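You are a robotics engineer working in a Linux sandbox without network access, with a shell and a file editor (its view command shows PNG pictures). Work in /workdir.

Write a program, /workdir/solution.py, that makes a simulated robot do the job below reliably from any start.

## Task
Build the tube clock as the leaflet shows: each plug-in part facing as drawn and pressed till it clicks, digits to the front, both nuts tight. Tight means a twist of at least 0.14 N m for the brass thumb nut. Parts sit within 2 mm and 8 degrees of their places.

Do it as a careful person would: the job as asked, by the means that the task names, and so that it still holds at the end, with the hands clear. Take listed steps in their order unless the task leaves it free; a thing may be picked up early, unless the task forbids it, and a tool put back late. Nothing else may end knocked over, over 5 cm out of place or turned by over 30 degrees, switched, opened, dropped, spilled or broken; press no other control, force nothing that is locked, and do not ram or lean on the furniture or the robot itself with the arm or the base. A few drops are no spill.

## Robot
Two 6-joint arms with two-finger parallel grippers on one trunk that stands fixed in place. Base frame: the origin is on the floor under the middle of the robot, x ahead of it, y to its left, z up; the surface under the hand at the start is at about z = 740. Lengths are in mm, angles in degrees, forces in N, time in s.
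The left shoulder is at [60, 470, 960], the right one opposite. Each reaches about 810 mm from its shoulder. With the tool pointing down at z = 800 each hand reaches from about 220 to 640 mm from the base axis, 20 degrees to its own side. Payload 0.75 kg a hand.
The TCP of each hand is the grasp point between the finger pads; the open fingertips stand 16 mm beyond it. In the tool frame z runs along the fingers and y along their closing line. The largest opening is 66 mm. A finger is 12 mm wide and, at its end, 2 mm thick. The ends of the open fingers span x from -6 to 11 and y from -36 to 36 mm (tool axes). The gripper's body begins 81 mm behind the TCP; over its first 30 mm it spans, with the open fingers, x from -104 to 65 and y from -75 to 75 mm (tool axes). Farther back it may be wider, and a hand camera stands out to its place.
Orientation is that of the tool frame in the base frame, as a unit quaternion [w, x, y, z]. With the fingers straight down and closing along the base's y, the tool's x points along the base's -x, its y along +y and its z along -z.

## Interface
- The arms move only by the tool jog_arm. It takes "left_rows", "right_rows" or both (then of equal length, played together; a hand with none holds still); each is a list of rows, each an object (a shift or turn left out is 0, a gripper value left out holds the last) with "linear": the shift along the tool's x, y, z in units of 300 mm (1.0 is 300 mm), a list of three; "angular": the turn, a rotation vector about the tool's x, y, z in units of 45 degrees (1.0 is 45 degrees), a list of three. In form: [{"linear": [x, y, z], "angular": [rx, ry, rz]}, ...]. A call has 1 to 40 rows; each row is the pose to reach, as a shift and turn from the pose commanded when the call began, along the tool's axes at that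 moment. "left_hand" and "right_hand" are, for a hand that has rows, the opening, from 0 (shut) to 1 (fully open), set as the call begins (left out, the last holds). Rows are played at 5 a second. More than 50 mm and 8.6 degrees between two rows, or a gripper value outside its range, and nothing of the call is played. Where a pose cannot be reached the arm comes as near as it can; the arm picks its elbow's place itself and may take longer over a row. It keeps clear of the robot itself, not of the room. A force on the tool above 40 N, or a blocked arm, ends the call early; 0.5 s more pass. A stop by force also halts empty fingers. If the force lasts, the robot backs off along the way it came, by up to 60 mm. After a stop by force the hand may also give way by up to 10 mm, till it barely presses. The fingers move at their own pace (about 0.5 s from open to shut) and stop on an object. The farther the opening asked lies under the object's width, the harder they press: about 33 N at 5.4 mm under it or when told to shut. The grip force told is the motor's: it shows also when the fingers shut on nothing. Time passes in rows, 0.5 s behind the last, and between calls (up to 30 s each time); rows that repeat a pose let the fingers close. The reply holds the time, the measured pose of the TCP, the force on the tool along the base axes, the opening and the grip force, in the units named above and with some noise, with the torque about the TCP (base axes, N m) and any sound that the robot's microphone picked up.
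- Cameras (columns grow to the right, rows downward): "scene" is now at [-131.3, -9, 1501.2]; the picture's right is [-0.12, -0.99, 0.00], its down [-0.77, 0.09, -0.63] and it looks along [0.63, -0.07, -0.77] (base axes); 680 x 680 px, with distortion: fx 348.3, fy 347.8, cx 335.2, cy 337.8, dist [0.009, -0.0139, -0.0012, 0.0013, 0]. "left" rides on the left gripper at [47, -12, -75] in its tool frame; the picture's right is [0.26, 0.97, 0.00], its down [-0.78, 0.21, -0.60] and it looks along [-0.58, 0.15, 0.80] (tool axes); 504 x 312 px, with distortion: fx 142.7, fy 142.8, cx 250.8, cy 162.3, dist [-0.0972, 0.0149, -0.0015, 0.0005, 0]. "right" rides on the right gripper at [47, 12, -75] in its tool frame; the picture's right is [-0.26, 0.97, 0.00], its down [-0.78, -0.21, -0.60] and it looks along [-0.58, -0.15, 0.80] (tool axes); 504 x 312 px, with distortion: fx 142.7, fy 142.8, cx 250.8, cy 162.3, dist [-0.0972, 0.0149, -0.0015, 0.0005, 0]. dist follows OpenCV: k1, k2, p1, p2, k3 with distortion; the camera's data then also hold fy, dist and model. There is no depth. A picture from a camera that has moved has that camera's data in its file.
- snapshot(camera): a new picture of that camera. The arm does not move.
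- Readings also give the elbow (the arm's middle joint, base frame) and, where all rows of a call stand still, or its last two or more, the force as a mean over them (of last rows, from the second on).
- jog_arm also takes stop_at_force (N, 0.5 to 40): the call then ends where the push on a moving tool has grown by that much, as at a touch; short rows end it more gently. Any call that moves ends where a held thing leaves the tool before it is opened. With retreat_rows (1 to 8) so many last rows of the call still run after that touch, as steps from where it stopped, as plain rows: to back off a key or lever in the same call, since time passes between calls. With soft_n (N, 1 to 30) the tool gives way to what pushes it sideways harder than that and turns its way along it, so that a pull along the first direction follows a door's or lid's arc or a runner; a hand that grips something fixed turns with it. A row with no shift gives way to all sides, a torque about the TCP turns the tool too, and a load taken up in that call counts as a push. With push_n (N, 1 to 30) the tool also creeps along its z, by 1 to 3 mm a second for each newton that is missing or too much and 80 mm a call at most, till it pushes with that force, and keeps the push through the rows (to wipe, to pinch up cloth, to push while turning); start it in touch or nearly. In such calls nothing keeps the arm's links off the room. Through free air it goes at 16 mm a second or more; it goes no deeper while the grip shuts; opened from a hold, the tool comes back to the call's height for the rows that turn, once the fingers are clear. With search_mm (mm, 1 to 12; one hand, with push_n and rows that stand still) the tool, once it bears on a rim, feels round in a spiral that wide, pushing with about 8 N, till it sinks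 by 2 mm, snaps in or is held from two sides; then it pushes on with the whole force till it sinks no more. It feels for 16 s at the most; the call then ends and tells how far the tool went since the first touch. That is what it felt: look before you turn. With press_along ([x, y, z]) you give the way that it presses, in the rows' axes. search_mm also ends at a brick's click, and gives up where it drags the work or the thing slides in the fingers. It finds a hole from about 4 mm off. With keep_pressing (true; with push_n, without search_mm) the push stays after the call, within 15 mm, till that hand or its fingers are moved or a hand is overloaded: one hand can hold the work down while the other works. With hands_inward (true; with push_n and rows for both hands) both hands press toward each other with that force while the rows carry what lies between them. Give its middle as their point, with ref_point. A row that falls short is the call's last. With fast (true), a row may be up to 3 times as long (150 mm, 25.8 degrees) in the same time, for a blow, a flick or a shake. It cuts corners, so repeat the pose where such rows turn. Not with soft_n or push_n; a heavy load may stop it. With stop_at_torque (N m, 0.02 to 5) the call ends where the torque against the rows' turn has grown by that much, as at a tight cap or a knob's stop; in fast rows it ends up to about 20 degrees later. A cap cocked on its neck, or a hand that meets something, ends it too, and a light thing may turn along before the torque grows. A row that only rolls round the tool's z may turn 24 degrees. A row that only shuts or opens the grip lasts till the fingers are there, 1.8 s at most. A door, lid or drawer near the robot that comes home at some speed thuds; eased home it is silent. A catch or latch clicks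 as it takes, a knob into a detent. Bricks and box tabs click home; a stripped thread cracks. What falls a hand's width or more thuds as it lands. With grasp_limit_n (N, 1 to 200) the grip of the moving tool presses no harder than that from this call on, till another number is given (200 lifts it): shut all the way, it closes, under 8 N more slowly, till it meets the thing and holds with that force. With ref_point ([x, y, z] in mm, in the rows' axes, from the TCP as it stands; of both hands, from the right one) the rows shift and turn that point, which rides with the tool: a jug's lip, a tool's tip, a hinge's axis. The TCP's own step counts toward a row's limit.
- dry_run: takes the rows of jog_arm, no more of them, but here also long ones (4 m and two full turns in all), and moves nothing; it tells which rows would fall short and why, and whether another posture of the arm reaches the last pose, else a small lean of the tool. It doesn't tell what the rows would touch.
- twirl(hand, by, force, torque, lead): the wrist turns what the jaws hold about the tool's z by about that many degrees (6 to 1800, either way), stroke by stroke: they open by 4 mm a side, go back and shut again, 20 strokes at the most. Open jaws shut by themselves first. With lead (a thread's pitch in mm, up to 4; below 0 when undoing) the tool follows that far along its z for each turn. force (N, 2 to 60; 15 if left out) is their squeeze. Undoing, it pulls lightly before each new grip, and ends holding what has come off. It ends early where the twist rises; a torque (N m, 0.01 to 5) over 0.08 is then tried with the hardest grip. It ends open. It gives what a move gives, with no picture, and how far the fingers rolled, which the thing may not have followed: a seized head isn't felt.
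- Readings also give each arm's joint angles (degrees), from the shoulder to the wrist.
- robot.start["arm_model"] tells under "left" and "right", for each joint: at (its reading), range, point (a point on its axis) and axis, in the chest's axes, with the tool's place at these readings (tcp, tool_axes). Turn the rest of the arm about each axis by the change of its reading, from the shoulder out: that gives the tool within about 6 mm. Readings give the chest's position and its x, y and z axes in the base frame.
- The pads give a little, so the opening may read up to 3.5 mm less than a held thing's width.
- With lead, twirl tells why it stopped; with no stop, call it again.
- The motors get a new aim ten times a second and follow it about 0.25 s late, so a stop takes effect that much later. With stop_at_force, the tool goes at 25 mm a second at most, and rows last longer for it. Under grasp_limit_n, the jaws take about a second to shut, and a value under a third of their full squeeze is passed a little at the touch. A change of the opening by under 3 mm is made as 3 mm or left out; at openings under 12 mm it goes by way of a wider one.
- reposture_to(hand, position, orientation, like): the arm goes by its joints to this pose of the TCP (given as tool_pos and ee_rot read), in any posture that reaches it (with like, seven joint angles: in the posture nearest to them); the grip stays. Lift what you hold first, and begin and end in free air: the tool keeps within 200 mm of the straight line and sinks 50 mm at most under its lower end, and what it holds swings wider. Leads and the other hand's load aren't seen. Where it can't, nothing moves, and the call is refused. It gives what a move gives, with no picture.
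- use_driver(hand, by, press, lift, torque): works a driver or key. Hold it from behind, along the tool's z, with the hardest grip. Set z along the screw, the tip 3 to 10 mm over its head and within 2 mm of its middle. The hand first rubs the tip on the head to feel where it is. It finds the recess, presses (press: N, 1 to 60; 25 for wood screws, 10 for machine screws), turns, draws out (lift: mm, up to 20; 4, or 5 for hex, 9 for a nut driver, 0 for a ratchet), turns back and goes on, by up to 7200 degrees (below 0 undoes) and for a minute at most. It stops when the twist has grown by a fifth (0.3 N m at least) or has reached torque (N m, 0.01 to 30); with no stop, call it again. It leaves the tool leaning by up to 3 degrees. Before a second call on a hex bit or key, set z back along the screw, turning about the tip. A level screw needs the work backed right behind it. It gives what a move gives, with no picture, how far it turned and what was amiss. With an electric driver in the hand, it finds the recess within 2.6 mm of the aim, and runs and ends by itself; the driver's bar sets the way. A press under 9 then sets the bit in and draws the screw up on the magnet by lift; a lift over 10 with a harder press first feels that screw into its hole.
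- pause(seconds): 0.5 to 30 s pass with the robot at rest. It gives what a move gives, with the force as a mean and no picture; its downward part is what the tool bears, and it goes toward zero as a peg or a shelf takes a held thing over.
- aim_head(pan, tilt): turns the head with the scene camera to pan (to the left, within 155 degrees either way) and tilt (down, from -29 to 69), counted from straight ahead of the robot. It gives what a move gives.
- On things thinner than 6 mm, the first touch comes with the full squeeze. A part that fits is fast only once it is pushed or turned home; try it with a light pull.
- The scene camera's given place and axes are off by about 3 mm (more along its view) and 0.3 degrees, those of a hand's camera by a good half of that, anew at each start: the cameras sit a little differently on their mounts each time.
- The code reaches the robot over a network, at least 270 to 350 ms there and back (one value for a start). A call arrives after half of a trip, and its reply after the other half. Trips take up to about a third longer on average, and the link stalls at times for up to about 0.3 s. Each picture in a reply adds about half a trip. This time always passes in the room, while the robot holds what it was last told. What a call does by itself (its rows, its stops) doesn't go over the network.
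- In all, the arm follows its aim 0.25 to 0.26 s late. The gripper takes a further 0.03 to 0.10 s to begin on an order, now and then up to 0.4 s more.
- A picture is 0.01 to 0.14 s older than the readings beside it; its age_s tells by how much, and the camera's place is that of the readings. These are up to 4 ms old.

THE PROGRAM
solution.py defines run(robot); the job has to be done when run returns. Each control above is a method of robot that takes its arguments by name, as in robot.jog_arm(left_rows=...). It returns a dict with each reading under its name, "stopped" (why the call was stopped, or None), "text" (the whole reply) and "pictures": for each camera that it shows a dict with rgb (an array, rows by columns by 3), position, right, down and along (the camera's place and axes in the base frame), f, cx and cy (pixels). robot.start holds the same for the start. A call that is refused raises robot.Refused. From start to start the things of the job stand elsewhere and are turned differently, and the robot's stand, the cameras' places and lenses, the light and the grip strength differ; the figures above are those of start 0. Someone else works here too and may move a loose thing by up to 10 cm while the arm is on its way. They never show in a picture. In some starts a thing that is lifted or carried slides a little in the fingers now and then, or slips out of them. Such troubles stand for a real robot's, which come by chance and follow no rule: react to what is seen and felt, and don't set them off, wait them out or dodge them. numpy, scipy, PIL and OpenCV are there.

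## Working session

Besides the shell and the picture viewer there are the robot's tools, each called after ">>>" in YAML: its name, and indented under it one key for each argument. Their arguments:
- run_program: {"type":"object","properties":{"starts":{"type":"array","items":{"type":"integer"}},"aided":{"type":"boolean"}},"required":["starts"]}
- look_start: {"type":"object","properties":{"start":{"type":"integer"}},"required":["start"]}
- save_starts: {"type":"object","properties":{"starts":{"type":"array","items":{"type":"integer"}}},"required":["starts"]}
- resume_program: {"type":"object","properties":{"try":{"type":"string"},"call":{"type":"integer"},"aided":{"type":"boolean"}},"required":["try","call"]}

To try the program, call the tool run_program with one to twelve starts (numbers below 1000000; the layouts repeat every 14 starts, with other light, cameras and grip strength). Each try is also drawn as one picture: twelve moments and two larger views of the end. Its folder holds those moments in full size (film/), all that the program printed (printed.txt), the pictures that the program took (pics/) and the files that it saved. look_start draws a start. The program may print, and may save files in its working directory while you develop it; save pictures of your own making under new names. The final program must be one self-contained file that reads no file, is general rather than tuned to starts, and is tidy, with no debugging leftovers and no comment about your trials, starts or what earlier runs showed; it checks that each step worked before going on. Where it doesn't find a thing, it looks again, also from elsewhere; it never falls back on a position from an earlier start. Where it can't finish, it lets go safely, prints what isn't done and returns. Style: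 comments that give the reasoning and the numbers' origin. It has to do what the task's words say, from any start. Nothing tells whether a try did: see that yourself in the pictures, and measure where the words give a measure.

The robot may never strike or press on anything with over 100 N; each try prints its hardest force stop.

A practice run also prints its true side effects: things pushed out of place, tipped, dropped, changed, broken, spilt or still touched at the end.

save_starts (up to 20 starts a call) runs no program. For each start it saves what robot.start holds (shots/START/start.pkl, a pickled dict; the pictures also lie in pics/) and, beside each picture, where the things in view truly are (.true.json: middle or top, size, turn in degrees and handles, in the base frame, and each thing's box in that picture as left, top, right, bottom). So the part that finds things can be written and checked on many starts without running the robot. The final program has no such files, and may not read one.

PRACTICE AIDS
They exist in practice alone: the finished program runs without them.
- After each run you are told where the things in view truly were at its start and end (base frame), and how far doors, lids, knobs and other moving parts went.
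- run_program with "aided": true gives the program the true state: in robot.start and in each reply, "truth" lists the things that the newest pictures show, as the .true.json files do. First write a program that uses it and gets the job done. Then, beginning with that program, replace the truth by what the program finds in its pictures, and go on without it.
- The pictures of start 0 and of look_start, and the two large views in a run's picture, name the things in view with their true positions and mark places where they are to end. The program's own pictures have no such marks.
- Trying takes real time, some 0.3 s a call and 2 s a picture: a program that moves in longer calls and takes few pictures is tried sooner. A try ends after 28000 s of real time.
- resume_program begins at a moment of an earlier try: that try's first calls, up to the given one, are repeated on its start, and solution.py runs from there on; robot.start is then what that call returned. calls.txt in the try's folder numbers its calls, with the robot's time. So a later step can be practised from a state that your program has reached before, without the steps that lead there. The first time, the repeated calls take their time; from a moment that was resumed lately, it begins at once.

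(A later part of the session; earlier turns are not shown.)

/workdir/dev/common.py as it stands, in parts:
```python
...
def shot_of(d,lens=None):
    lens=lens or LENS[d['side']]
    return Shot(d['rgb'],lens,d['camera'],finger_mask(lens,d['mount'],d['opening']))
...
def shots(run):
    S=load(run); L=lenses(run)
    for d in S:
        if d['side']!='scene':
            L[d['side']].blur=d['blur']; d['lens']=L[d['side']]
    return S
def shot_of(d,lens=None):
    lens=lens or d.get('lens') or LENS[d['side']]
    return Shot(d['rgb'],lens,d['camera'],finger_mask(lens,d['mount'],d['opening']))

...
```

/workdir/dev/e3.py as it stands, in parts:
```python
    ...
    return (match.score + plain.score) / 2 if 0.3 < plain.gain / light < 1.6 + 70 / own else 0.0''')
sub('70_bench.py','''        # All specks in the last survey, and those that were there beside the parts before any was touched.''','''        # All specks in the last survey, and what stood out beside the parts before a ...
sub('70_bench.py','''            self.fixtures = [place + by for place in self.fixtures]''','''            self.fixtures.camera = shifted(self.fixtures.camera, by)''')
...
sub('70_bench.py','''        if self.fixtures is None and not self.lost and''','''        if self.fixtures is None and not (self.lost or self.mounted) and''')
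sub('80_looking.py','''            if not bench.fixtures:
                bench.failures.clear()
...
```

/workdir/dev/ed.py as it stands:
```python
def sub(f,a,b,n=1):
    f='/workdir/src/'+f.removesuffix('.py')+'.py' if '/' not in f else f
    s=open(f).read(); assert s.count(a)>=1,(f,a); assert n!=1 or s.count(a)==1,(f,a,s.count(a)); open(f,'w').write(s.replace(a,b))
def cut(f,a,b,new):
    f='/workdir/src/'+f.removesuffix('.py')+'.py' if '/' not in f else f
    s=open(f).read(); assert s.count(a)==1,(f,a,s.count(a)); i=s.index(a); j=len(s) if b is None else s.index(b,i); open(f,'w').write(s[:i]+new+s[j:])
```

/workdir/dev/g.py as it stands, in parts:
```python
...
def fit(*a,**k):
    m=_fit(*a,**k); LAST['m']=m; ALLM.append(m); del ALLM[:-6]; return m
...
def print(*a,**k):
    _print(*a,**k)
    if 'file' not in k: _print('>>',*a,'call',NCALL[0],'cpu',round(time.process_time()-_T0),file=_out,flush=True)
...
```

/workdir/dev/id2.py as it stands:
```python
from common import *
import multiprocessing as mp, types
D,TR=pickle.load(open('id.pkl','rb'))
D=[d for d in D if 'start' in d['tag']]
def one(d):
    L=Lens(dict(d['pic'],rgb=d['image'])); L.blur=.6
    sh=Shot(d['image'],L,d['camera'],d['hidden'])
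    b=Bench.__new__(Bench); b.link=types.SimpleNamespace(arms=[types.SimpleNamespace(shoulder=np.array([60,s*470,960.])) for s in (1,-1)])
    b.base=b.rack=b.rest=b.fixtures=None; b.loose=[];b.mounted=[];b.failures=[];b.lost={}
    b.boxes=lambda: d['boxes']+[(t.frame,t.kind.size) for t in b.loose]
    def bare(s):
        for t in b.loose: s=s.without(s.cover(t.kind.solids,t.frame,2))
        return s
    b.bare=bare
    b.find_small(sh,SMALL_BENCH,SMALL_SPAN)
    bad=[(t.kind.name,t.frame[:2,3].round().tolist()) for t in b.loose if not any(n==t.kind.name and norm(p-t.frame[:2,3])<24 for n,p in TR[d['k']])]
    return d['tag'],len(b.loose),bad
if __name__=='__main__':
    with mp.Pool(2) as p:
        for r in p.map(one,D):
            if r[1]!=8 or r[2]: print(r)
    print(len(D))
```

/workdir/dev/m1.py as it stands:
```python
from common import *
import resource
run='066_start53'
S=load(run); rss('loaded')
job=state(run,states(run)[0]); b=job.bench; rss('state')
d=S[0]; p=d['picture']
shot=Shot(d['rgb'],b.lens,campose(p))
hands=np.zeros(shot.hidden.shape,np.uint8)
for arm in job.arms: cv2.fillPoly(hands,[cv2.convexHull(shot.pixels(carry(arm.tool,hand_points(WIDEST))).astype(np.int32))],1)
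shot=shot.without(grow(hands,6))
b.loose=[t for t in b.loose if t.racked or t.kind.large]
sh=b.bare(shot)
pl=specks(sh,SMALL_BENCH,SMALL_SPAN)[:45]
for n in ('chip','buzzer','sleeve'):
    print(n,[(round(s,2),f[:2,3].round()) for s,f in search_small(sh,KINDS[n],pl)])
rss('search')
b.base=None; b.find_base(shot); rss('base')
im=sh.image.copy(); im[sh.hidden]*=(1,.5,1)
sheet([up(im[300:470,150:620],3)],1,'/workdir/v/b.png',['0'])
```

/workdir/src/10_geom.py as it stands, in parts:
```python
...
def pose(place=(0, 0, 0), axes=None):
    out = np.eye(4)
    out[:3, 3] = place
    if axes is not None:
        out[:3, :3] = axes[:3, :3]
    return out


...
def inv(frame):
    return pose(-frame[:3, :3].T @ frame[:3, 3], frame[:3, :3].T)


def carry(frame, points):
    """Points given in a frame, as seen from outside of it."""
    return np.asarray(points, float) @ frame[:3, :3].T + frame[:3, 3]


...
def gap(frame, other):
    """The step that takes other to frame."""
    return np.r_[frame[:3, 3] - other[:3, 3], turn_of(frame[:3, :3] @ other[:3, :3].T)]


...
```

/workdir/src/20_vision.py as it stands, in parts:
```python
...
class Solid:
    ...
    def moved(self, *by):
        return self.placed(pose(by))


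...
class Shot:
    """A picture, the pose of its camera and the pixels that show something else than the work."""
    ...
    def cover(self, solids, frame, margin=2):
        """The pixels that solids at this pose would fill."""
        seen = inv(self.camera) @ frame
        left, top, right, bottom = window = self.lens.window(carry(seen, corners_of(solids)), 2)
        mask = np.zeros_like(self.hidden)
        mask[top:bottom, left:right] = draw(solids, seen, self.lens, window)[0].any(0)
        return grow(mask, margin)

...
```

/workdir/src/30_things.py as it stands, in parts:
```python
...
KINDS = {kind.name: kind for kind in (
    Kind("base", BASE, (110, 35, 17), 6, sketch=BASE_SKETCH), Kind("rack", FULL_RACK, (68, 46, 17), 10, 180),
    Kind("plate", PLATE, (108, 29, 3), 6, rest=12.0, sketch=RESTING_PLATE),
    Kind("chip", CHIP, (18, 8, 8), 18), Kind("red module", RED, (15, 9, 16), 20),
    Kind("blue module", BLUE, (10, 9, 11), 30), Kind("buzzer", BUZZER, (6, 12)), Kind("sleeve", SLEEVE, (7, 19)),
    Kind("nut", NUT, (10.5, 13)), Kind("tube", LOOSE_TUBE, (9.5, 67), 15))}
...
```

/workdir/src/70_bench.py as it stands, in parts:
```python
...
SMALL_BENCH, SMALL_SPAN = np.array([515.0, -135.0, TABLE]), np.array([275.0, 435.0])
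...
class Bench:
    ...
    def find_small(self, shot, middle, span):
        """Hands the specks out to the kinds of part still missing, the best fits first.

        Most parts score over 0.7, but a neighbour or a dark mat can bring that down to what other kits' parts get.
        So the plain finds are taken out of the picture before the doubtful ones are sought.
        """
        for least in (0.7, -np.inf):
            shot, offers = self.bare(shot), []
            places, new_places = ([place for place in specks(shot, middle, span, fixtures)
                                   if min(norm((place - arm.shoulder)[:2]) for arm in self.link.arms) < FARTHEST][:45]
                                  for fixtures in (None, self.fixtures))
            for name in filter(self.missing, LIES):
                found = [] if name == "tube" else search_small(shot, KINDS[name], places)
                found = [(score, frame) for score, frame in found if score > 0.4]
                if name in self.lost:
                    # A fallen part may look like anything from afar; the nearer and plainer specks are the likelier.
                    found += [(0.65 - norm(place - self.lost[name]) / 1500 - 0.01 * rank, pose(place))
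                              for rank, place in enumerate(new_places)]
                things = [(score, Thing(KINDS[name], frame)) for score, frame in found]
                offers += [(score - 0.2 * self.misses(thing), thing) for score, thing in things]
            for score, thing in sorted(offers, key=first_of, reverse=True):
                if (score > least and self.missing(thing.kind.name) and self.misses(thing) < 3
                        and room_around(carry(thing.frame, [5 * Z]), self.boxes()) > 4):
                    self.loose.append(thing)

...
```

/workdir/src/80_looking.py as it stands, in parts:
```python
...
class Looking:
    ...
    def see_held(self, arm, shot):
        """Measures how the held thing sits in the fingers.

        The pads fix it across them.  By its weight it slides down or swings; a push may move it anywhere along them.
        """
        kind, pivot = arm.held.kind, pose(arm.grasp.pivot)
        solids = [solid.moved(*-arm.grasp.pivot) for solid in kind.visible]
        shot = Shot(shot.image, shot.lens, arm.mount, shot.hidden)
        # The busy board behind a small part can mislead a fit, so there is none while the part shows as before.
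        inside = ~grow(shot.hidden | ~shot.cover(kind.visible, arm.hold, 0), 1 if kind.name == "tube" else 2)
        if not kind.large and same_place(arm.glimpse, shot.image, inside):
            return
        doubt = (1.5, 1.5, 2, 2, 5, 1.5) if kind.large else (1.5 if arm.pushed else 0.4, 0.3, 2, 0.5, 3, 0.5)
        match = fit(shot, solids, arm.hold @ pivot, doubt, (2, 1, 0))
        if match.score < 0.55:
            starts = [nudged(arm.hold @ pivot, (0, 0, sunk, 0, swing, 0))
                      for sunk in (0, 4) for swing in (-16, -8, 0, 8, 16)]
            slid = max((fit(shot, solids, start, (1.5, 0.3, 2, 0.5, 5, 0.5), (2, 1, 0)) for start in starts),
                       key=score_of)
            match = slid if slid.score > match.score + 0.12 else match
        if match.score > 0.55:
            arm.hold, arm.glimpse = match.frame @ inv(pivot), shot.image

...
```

```bash
cd /workdir/dev; export OMP_NUM_THREADS=1; cat > e1.py <<'E'
from ed import *
sub('80_looking','''        match = fit(shot, solids, arm.hold @ pivot, doubt, (2, 1, 0))
        if match.score < 0.55:
''','''        match = fit(shot, solids, arm.hold @ pivot, doubt, (2, 1, 0))
        if not (kind.large or arm.pushed) and match.frame[2, 3] < (arm.hold @ pivot)[2, 3] - 1.5:
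            # Nothing has lifted it; to the camera, a slide across the fingers' width looks the same as a rise.
            match = fit(shot, solids, arm.hold @ pivot, (3, 0.3, 0.3, 0.5, 3, 0.5), (2, 1, 0))
        if match.score < 0.55:
''')
sub('70_bench','''                found = [(score, frame) for score, frame in found if score > 0.4]
''','''                # A sliver of something dark beside a hidden spot can pass for a part, so a whole view counts for more.
                found = [(score - 0.4 * shot.hidden[shot.cover(KINDS[name].solids, frame, 1)].mean(), frame)
                         for score, frame in found if score > 0.4]
''')
E
python e1.py; cat > m4.py <<'E'
from common import *
run='066_start55'; S=shots(run); d=S[53]; sh=shot_of(d); hold=d['held'][1]; k=KINDS['buzzer']
piv=carry(inv(hold),np.array([0,0,12.])); print(piv)
solids=[s.moved(*-piv) for s in k.visible]; sh=Shot(sh.image,sh.lens,d['mount'],sh.hidden); P=pose(piv)
for doubt in [(0.4,0.3,2,0.5,3,0.5),(3,0.3,0.3,0.5,3,0.5),(2,0.3,2,0.5,3,0.5)]:
    m=fit(sh,solids,hold@P,doubt,(2,1,0)); print(m.score,gap(m.frame,hold@P))
E
python m4.py; cat >> m1.py <<'E'
b.find_small(shot,SMALL_BENCH,SMALL_SPAN); print([(t.kind.name,t.frame[:2,3].round()) for t in b.loose if not t.racked])
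E
python m1.py | tail -1; grep -n "def gap" -A5 ../src/10_geom.py
```

```text
[ 3.51 -3.25 11.28]
0.6900529861450195 [-0.85 -0.33 -4.7   0.07 -0.99 -0.13]
0.8622578829526901 [-3.32 -0.12  0.05  0.03 -0.   -0.02]
0.8882186487317085 [-3.66 -0.06  0.89  0.03  0.03 -0.02]
[('plate', array([618.,  41.])), ('sleeve', array([ 645., -153.])), ('nut', array([ 639., -102.])), ('sleeve', array([ 528., -282.])), ('nut', array([ 680., -205.])), ('blue module', array([ 470., -267.])), ('chip', array([ 292., -165.])), ('red module', array([481., 153.])), ('buzzer', array([ 561., -279.]))]
80:def gap(frame, other):
81-    """The step that takes other to frame."""
82-    return np.r_[frame[:3, 3] - other[:3, 3], turn_of(frame[:3, :3] @ other[:3, :3].T)]
83-
84-
85-def yaw_of(frame):
```

```bash
cd /workdir/dev; export OMP_NUM_THREADS=1; grep -n "pivot" ../src/75_plan.py; cat > m5.py <<'E'
from common import *
import re, multiprocessing as mp
def one(f):
    run=f.split('/')[-2]; out=[]
    try: S=shots(run)
    except Exception: return out
    for l in open(f):
        m=re.match(r'\s+held #(\d+) (\S+) moved \[(.*?)\] (.*)',l)
        if not m or int(m[1])>=len(S): continue
        d=S[int(m[1])]
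        if not d['held'] or d['held'][0] not in KINDS: continue
        k=KINDS[d['held'][0]]
        if k.large: continue
        hold=d['held'][1]; sh=shot_of(d); piv=carry(inv(hold),np.array([2.,0,12.])); 
        solids=[s.moved(*-piv) for s in k.visible]; sh=Shot(sh.image,sh.lens,d['mount'],sh.hidden); P=pose(piv)
        a,b=[fit(sh,solids,hold@P,doubt,(2,1,0)) for doubt in [(0.4,0.3,2,0.5,3,0.5),(2,0.3,2,0.5,3,0.5)]]
        out.append((round(b.score-a.score,3),run,k.name,int(m[1]),round(a.score,2),gap(a.frame,hold@P)[[0,2,4]],gap(b.frame,hold@P)[[0,2,4]],m[4]))
    return out
if __name__=='__main__':
    F=sorted(glob.glob('/workdir/runs/05[057]_*/out.txt')+glob.glob('/workdir/runs/06[3-6]_*/out.txt'))
    with mp.Pool(2) as p: R=sum(p.map(one,F,1),[])
    print(len(R))
    for r in sorted(R,key=lambda r:-r[0])[:16]: print(*r)
E
time python m5.py
```

```text
31:    between them.  pivot is the middle of what they hold.
39:        self.pivot = np.array([*point, (max(low, 0) + top) / 2])
44
0.193 066_start55 buzzer 53 0.69 [-0.84 -4.64 -1.24] [-3.67  0.88  0.13] err [3.1 3.5 5.0]
0.025 066_start58 tube 155 0.65 [0.21 2.27 1.01] [ 1.01  1.01 -0.46] err [1.0 1.5 0.1] -0.7 tilt 1
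0.023 055_start34 tube 145 0.58 [ 0.11 -1.16 -0.05] [ 0.46 -1.65 -0.6 ] err [-0.2 -1.0 -0.0] 1.2 tilt 1
0.016 055_start35 tube 126 0.63 [ 0.09  2.4  -0.17] [ 0.39  1.94 -0.66] err [-3.6 -0.4 1.0] 0.6
0.015 055_start37 buzzer 76 0.88 [-0.11  0.38  0.36] [-0.33  0.83  0.58] err [-1.5 3.2 -0.9] tilt 1
0.013 055_start35 tube 136 0.34 [0.1  0.14 0.4 ] [ 0.4  -0.29 -0.12] err [-4.2 1.3 0.4] -1.0 tilt 1
0.01 055_start32 tube 142 0.71 [0.13 2.56 0.55] [ 0.55  1.98 -0.14] err [-0.7 3.3 0.9] 0.4
0.01 057_start41 nut 92 0.97 [ 0.15  1.84 -0.62] [ 0.51  1.25 -0.57] err [5.9 -1.3 -0.2] tilt 1
0.009 066_start55 buzzer 57 0.7 [ 0.09  0.77 -0.41] [ 1.28 -0.87  0.43] err [4.5 2.9 4.1] tilt 2
0.008 066_start57 blue module 53 -0.22 [-0.12 -0.17 -1.84] [-0.58  0.74 -1.37] err [-3.3 1.8 -1.3] 0.0
0.006 055_start38 chip 31 0.88 [-0.05  2.1   0.17] [-0.13  2.3   0.33] err [0.9 4.7 -0.3] 0.2
0.005 066_start55 tube 174 0.83 [0.18 2.11 1.97] [1.53 0.42 0.43] err [4.0 -0.2 -1.8] 4.4 tilt 1
0.004 066_start55 buzzer 61 0.73 [-0.01  0.76  0.12] [-0.05  0.81  0.12] err [4.7 3.7 5.2] tilt 3
0.003 055_start34 tube 123 0.51 [ 0.08 -0.02  0.97] [ 0.37 -0.43  0.43] err [-0.9 0.9 -1.5] 0.7 tilt 1
0.003 055_start38 nut 77 0.96 [ 0.12  1.1  -0.34] [ 0.42  0.53 -0.42] err [2.7 4.2 1.5]
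0.002 055_start32 blue module 43 0.72 [-0.05 -0.05  1.41] [-0.17  0.2   1.5 ] err [-0.2 1.5 -0.6] -0.2
real	0m30.955s
user	0m54.331s
sys	0m2.369s
```

```bash
cd /workdir/dev; export OMP_NUM_THREADS=1; cat > e2.py <<'E'
from ed import *
sub('80_looking','''        if not (kind.large or arm.pushed) and match.frame[2, 3] < (arm.hold @ pivot)[2, 3] - 1.5:
            # Nothing has lifted it; to the camera, a slide across the fingers' width looks the same as a rise.
            match = fit(shot, solids, arm.hold @ pivot, (3, 0.3, 0.3, 0.5, 3, 0.5), (2, 1, 0))
''','''        if not kind.large:
            # To the camera a slide sideways looks much like one up or down, so it has to fit plainly better.
            sideways = fit(shot, solids, arm.hold @ pivot, (2, 0.3, 2, 0.5, 3, 0.5), (2, 1, 0))
            match = sideways if sideways.score > match.score + 0.08 else match
''')
E
python e2.py; awk 'length>120' ../src/*.py; (time python id2.py) 2>&1 | tail -8
```

```text
30

real	2m15.975s
user	4m11.115s
sys	0m2.262s
```

```bash
cd /workdir; cat src/10_geom.py src/30_things.py src/45_fingers.py
```

```text
"""Builds the tube clock as its leaflet shows.

The order is the leaflet's: chip, red module, blue module, buzzer, two sleeves, cover plate, two nuts, six tubes.

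The parts have about half a millimetre of play, while the arms' readings are some millimetres and degrees off.  So:

* The head camera finds the things by laying their models over its picture.
* Each arm is calibrated on the clock's base, which is then set where both arms reach all of it.
* Before a part goes in, the hand's camera measures it and the base in one picture, so that the arm's errors cancel.
* The part is let down lightly, a little aside each time, till it sinks in, and is pressed till the click is heard.
* A nut is run down by strokes of the wrist, and tightened to a torque stop while the other hand holds the clock.

Each step is checked by sight, feel or sound.  One that fails raises Trouble: then the hands are cleared, the bench is
surveyed anew, a fallen part is stood up again, and the work goes on with what is left.

Lengths are in mm, angles in degrees, forces in N and torques in N m.
"""

import cv2
import numpy as np
from scipy.ndimage import map_coordinates
from scipy.optimize import least_squares
from scipy.spatial.distance import cdist
from scipy.spatial.transform import Rotation


class Trouble(Exception):
    """A step went wrong in a way that another try may mend."""


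# ----------------------------------------------------------------------------
# Poses.  A pose, or frame, is a 4 x 4 matrix; a step is a shift followed by a
# rotation vector, six numbers in all.
# ----------------------------------------------------------------------------

X, Y, Z = np.eye(3)


def turn(vector):
    """The 3 x 3 matrix of a rotation vector."""
    return cv2.Rodrigues(np.radians(np.asarray(vector, float)))[0]


def turn_of(matrix):
    """The rotation vector of a rotation matrix or a pose."""
    return Rotation.from_matrix(matrix[:3, :3]).as_rotvec(degrees=True)


def pose(place=(0, 0, 0), axes=None):
    out = np.eye(4)
    out[:3, 3] = place
    if axes is not None:
        out[:3, :3] = axes[:3, :3]
    return out


def level(x, y, z, yaw=0.0):
    """The pose of a thing that stands upright."""
    return pose((x, y, z), turn(Z * yaw))


def inv(frame):
    return pose(-frame[:3, :3].T @ frame[:3, 3], frame[:3, :3].T)


def carry(frame, points):
    """Points given in a frame, as seen from outside of it."""
    return np.asarray(points, float) @ frame[:3, :3].T + frame[:3, 3]


def shifted(frame, by):
    return pose(frame[:3, 3] + by, frame)


def nudged(frame, step):
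    """A frame shifted by step[:3] and turned about its origin by step[3:]."""
    return pose(frame[:3, 3] + step[:3], turn(step[3:]) @ frame[:3, :3])


def gap(frame, other):
    """The step that takes other to frame."""
    return np.r_[frame[:3, 3] - other[:3, 3], turn_of(frame[:3, :3] @ other[:3, :3].T)]


def yaw_of(frame):
    return np.degrees(np.arctan2(frame[1, 0] - frame[0, 1], frame[0, 0] + frame[1, 1]))


def tilt_of(frame):
    return np.degrees(np.arccos(np.clip(frame[2, 2], -1, 1)))


def upright(frame, height):
    """The same place and yaw, without the tilt and at that height."""
    return level(frame[0, 3], frame[1, 3], height, yaw_of(frame))


def apart(frame, other):
    """The distance between two poses as seen from above."""
    return norm(frame[:2, 3] - other[:2, 3])


def wrap(angle, period=360.0):
    return (angle + period / 2) % period - period / 2


def norm(vector):
    return float(np.linalg.norm(vector))


def heading_vector(heading):
    return turn(Z * heading)[:, 0]


def heading_of(vector):
    return float(np.degrees(np.arctan2(vector[1], vector[0])))


# ----------------------------------------------------------------------------
# The kit.  Its sizes and colours are as the hands' cameras show them from near
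# by.  Each model has its origin under the middle of the thing's foot, and lies
# as the leaflet draws it on a base whose digits face along -y.
# ----------------------------------------------------------------------------

# Colours (RGB) under a light in which the table has TABLE_GREY on the mean.
PAINTS = {
    "walnut": (105, 72, 55), "walnut rim": (105, 72, 55), "beech": (215, 180, 130), "bore": (120, 90, 55),
    "board": (58, 82, 62), "pads": (85, 100, 62), "ring": (235, 230, 220), "ring wall": (150, 160, 150),
    "lead": (220, 215, 205), "black": (38, 38, 40), "grey": (60, 60, 62), "white": (235, 235, 235),
    "red": (165, 55, 45), "blue": (50, 80, 165), "navy": (30, 35, 80), "yellow": (235, 200, 50),
    "silver": (205, 205, 205), "brass": (185, 145, 50), "gold": (205, 165, 70), "copper": (190, 105, 55),
    "legs": (110, 110, 110), "print": (90, 90, 90), "hole": (15, 15, 15), "shade": (45, 38, 28),
    "glass": (150, 125, 95), "smoke": (125, 120, 125), "mica": (200, 190, 175), "disc": (130, 125, 115),
    "stripe": (230, 220, 200), "screen": (50, 48, 52),
}
TABLE_GREY = 145.0

# The table's height, from the robot's description.
TABLE = 740.0
# How far a thing that stands on the table may be from its height and from upright (mm and degrees).
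ON_TABLE = (0.5, 0.1, 0.1)

# The base: the heights of its board, sockets, rings and studs, and where they are on it.
BOARD, SOCKET_RIM, RING_TOP, STUD_TOP = 16.7, 20.2, 24.0, 52.2
RING_Y, ROW_Y, STUD_X, STUD_Y = -14.0, 17.05, 98.0, 4.0
RINGS = (-74.0, -48.0, -13.0, 13.0, 48.0, 74.0)
BLOCK = [Solid((0, 0, 109.5, 34.55), 1.9, 13.8, "walnut rim", "walnut"),
         Solid((0, 0, 108.6, 33.65), 13.8, 14.4, "walnut", "walnut rim"),
         Solid((0, 0, 105, 30.8), 14.4, BOARD, "board")]
RING = [Solid((0, 0, 11.95), RING_TOP - 0.3, RING_TOP, "ring", holes=[(0, 0, 10.1)]),
        Solid((0, 0, 11.95), BOARD, RING_TOP - 0.3, "ring", "ring wall", [(0, 0, 10.1)], "ring"),
        Solid((0, 0, 10.2), BOARD, 22.5, "lead", "ring wall", [(0, 0, 8.5)]),
        Solid((0, 0, 5.8), BOARD, BOARD + 0.1, "pads", holes=[(0, 0, 4.2)])]
SOCKETS = [Solid((x, ROW_Y, *np.add(inside, 1.6)), BOARD, SOCKET_RIM, paint, holes=[(x, ROW_Y, *inside)])
           for x, inside, paint in ((-55, (18.65, 8.45), "black"), (-2, (15.7, 9.65), "red"),
                                    (40, (10.7, 9.65), "blue"), (70, (6.75,), "black"))]
# The marks in the sockets show which way round the chip and the two modules go.
MARKS = [Solid(mark, BOARD, BOARD + 0.1, paint) for mark, paint in (
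    ((-69, ROW_Y, 2.8), "white"), ((-8.9, ROW_Y, 6.2, 6.2), "yellow"), ((37.6, ROW_Y, 6.2), "silver"))]
STUDS = [Solid((side * STUD_X, STUD_Y, 2.1), low, high, paint)
         for side in (1, -1) for low, high, paint in ((BOARD, 43, "brass"), (43, STUD_TOP, "gold"))]
BASE = BLOCK + [solid.moved(x, RING_Y, 0) for x in RINGS for solid in RING] + SOCKETS + MARKS + STUDS
# A sketch has only what shows from afar, and is quicker to draw.
BASE_SKETCH = BLOCK + [RING[0].moved(x, RING_Y, 0) for x in RINGS] + MARKS

CHIP = [Solid((0, 0, 18, 6.7), 1.7, 7.9, "black"), Solid((0, 0, 18, 7.85), 0.2, 5.2, "legs", holes=[(0, 0, 30, 6.65)]),
        Solid((-14.8, 0, 2.55), 7.9, 8, "white"), Solid((3.15, 0, 11.9, 2.3), 7.9, 8, "print")]
RED = [Solid((0, 0, 15, 9), 0, 5, "black"), Solid((0, 0, 15, 9), 5, 6.9, "red"),
       Solid((-7.25, 0, 6.3, 6.45), 6.9, 14.6, "yellow"), Solid((8.1, 0, 4.4), 6.9, 15.7, "navy"),
       Solid((8.1, 0, 3.85), 15.7, 15.8, "silver")]
BLUE = [Solid((0, 0, 10, 9), 0, 5.2, "black"), Solid((0, 0, 10, 9), 5.2, 7, "blue"),
        Solid((-2.55, 0, 6.3), 7, 10.9, "silver"), Solid((7.4, 0, 1.85, 4.8), 7, 9.3, "grey")]
BUZZER = [Solid((0, 0, 6), 0, 11.9, "black"), Solid((0, 0, 5.5), 11.9, 12, "white")]
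SLEEVE = [Solid((0, 0, 7), 0, 19, "grey", "black", [(0, 0, 3.1)], "hole"), Solid((0, 0, 3.2), 0, 3, "hole")]
NUT = [Solid((0, 0, 10.4), 3.5, 12.3, "brass"), Solid((0, 0, 7), 0.1, 3.5, "brass"),
       Solid((0, 0, 2.6), 12.3, 12.4, "hole"), Solid((0, 0, 3.3), 0, 0.1, "hole")]
PLATE = [Solid((0, 0, 108, 29), 0, 2.8, "gold", holes=[(x, RING_Y, 10.5) for x in RINGS]
               + [(side * STUD_X, STUD_Y, 2.55) for side in (1, -1)])]
# On its rest the plate's holes are dark with its shadow, but for the outer ones, which show the rest's bars.
RESTING_PLATE = PLATE + [Solid((0, 0, 104, 26), -1, -0.1, "shade")] + [
    Solid((side * 74, RING_Y, 6, 12), -1, 0, "beech") for side in (1, -1)]

# A tube is drawn without its clear glass, and without the lower 11 mm that the rack hides.  The stripe on its foot
# and the digit's two loops before the screen mark its front.
TUBE = [Solid((0, 0, 8.9), 11, 19.1, "glass", "black"), Solid((0, -8.9, 1.35, 0.2), 11, 18.7, "stripe"),
        Solid((0, 0, 7.7), 23.5, 24.1, "disc"), Solid((0, 2.4, 6.35, 0.4), 25.7, 53.4, "screen"),
        Solid((0, 33.8, 5.05), 1.5, 2.3, "copper", holes=[(0, 33.8, 4.55)], frame=pose(axes=turn(X * 90))),
        Solid((0, 44.5, 4.0), 1.5, 2.3, "copper", holes=[(0, 44.5, 3.5)], frame=pose(axes=turn(X * 90))),
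        Solid((0, 0, 7.6), 54.2, 54.8, "mica")]
LOOSE_TUBE = [Solid((0, 0, 8.9), 0, 11, "black")] + TUBE
GLASS = Solid((0, 0, 9.5), 20, 66, "glass")
# These two are the same all round, for a tube that may be turned any way: one standing and one on its side.
TUBE_SKETCH = [TUBE[0], Solid((0, 0, 5), 24, 54, "screen"), TUBE[-1]]
ROLLED_TUBE = [Solid((0, 0, 8.9), 0, 19.1, "black"), Solid((0, 0, 7.5), 19.1, 25, "smoke"),
               Solid((0, 0, 5.5), 25, 55, "legs")]

HOLES = [(x, y) for y in (-26, 26) for x in (-46, 0, 46)]
RACK_FLOOR, RACK_TOP = 5.0, 16.0
RACK = [Solid((0, 0, 68, 46), RACK_FLOOR, RACK_TOP, "beech", holes=[(x, y, 9.5) for x, y in HOLES], inner="bore"),
        Solid((0, 0, 68, 46), 0, RACK_FLOOR, "bore", "beech")]
FULL_RACK = RACK + [solid.moved(x, y, RACK_FLOOR) for x, y in HOLES for solid in TUBE_SKETCH]


class Kind:
    """A kind of thing.  size is (half length, half width, height) or (radius, height).

    It looks the same after a turn by period and lies rest above the table.  It is sought at turns step apart, which
    is as much as moves its corners by about 5 mm, or 10 mm for a large thing.  A fallen kind names the part that it is.
    """

    def __init__(self, name, solids, size, step=360, period=360, rest=0.0, sketch=None, part=None):
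        self.name, self.solids, self.size, self.rest = name, solids, size, rest
        self.part, self.fallen = part or name, part is not None
        self.turns, self.sketch = np.arange(0, period, step), sketch or solids
        self.large, self.round = size[0] > 30, step == 360
        # The points of its foot that must meet their places, and the model of what shows of it in a hand or rack.
        self.feet = np.array([(side * STUD_X, STUD_Y, 0) for side in (1, -1)] if self.large else [(0, 0, 0)])
        self.visible = TUBE if name == "tube" else solids
        # The merit that a close view of it has at the least; a nut's shiny rim fits its model less well.
        self.merit = 0.35 if name == "fallen nut" else 0.55

    def toppled(self, roll, spin=0):
        """The part rolled over about x, as a kind of its own.  On its side, its top points along -y."""
        axes = turn(X * roll) @ turn(Z * spin)
        length, width, height = np.abs(axes) @ (self.size[0], self.size[-2], self.size[-1] / 2)
        solids = [solid.placed(pose(Z * height, axes) @ pose(-Z * self.size[-1] / 2)) for solid in self.solids]
        if roll == 180:
            return Kind("upturned " + self.name, solids, self.size, 360 / len(self.turns), part=self.name)
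        return Kind("fallen " + self.name, solids, (length, width, 2 * height), 20, part=self.name)


KINDS = {kind.name: kind for kind in (
    Kind("base", BASE, (110, 35, 17), 6, sketch=BASE_SKETCH), Kind("rack", FULL_RACK, (68, 46, 17), 10, 180),
    Kind("plate", PLATE, (108, 29, 3), 6, rest=12.0, sketch=RESTING_PLATE),
    Kind("chip", CHIP, (18, 8, 8), 18), Kind("red module", RED, (15, 9, 16), 20),
    Kind("blue module", BLUE, (10, 9, 11), 30), Kind("buzzer", BUZZER, (6, 12)), Kind("sleeve", SLEEVE, (7, 19)),
    Kind("nut", NUT, (10.5, 13)), Kind("tube", LOOSE_TUBE, (9.5, 67), 15))}
# The ways in which each small part can come to rest.  A sleeve is the same at both ends.
LIES = {name: [KINDS[name]] + [KINDS[name].toppled(*lie) for lie in lies] for name, lies in (
    ("chip", [(180,), (90, 0), (90, 180)]), ("red module", [(180,), (90, 0), (90, 180), (90, 90), (90, 270)]),
    ("blue module", [(180,), (90, 0), (90, 180), (90, 90), (90, 270)]), ("buzzer", [(180,), (90,)]),
    ("sleeve", [(90,)]), ("nut", [(180,), (90,)]))}
LYING_TUBE = Kind("tube", ROLLED_TUBE, KINDS["tube"].size).toppled(90)
LIES["tube"] = [KINDS["tube"], LYING_TUBE]

# Heights above the table by touch, which differ a little from what shows: of a seated part's foot, of the sockets'
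# rims and of the studs' tops; of the plate's two faces; of a nut that is down and of one where its thread begins.
SEATED, RIM, STUD = 18.0, 21.0, 49.0
PLATE_SEAT, PLATE_TOP, NUT_SEAT, NUT_LOOSE = 36.5, 39.5, 39.6, 44.3
# The leaflet's steps in their order: what goes on, and its places on the base.
STEPS = [("chip", [(-55, ROW_Y, SEATED)]), ("red module", [(-2, ROW_Y, SEATED)]),
         ("blue module", [(40, ROW_Y, SEATED)]), ("buzzer", [(70, ROW_Y, SEATED)]),
         ("sleeve", [(side * STUD_X, STUD_Y, SEATED) for side in (-1, 1)]), ("plate", [(0, -0.4, PLATE_SEAT)]),
         ("nut", [(side * STUD_X, STUD_Y, NUT_SEAT) for side in (-1, 1)]),
         ("tube", [(x, RING_Y, SEATED) for x in RINGS])]
PLUGS = [name for name, _ in STEPS[:4]]


# ----------------------------------------------------------------------------
# The fingers, as a hand's own camera sees them.
# ----------------------------------------------------------------------------

# The largest opening, from the robot's description.
WIDEST = 66.0
# The corners of a finger's three convex pieces, and its two straight edges with the side of each on which the
# picture is free.  They are in the tool's frame, with y counted from the pad's face.
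FINGER = [np.array(points, float) for points in (
    [(0, 0, 17), (9, 0.4, 18), (9.1, 2.5, 16), (16.4, 18, -20), (13, 3, -26), (22, 25, -44),
     (20, 5.5, -69), (-25, 35, -55), (-28, 8.5, -71)],
    [(20, 11.5, -33), (24, 8, -42), (22, 9, -56), (14, 33, -33), (26, 33, -44), (22.5, 28, -56),
     (-20, 10, -60), (-18, 34, -71)],
    [(-2, 30, -52), (17, 29, -52), (14, 12, -85), (14, 34, -87), (-30, 12, -85), (-30, 45, -85),
     (-27, 10, -55)])]
FINGER_EDGES = [(np.array([(-3.2, 0.84, 10), (-14.0, 3.78, -20)]), (-1, 0)),
                (np.array([(9.94, 4.24, 12), (13.97, 12.92, -8)]), (0, -1))]


def finger_points(points, opening, sign):
    return (points + (0, opening / 2, 0)) * (1, sign, 1)


def finger_mask(lens, mount, opening):
    """The pixels of a hand's picture that its own fingers and body fill."""
    mask = np.zeros((lens.height, lens.width), np.uint8)
    steps = np.linspace(0, 1, 6, endpoint=False)[:, None]
    for piece in FINGER:
        for sign in (1, -1):
            points = carry(inv(mount), finger_points(piece, opening, sign))
            points[:, 2] = np.maximum(points[:, 2], 2)
            flat = (points[:, :2] / points[:, 2:]).astype(np.float32)
            hull = points[cv2.convexHull(flat, returnPoints=False)[:, 0]][:, None]
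            rim = (hull * (1 - steps) + np.roll(hull, -1, 0) * steps).reshape(-1, 3)
            cv2.fillPoly(mask, [np.round(lens.pixels(rim) * 8).astype(np.int32)], 1, shift=3)
    # The gripper's body fills the picture's lowest seventh.
    mask[int(0.86 * lens.height):] = 1
    return grow(mask, 2)


def find_mount(lens, grey, mount):
    """Shifts a camera's mount until the open fingers' straight edges fall where the picture shows them.

    The given mount is up to 2 mm off, more than the parts' play.  grey is the brightest that each pixel has been, in
    which the black fingers stand out against any ground.
    """
    grey, given = blur(grey, 0.7), mount
    for reach in (7, 4, 2.5):
        steps, rows, misses = np.arange(-reach, reach, 0.1), [np.eye(3) * 0.2], [0.2 * gap(given, mount)[:3]]
        for (tip, root), outside in FINGER_EDGES:
            for sign in (1, -1):
                points = finger_points(np.linspace(tip, root, 14), WIDEST, sign)
                at, *others = (lens.pixels(carry(inv(shifted(mount, by)), points)) for by in (0 * X, X, Y, Z))
                across = (at[-1] - at[0])[::-1] * (1, -1) / norm(at[-1] - at[0])
                across *= np.sign(across @ (np.multiply(outside, (sign, 1))))
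                spots = at[:, None] + steps[:, None] * across
                beyond, before = (map_coordinates(grey, (spots + k * across).T[::-1]).T for k in (0.7, -0.7))
                rise = beyond - before
                found = (rise.max(1) > 8) & (rise.argmax(1) % (len(steps) - 1) > 0)
                if found.sum() > 5:
                    for half in np.array_split(np.flatnonzero(found), 2):
                        rows.append([[(other - at)[half].mean(0) @ across for other in others]])
                        misses.append([np.median(steps[rise.argmax(1)[half]])])
        mount = shifted(mount, np.linalg.lstsq(np.vstack(rows), np.concatenate(misses), rcond=None)[0])
    return mount
```

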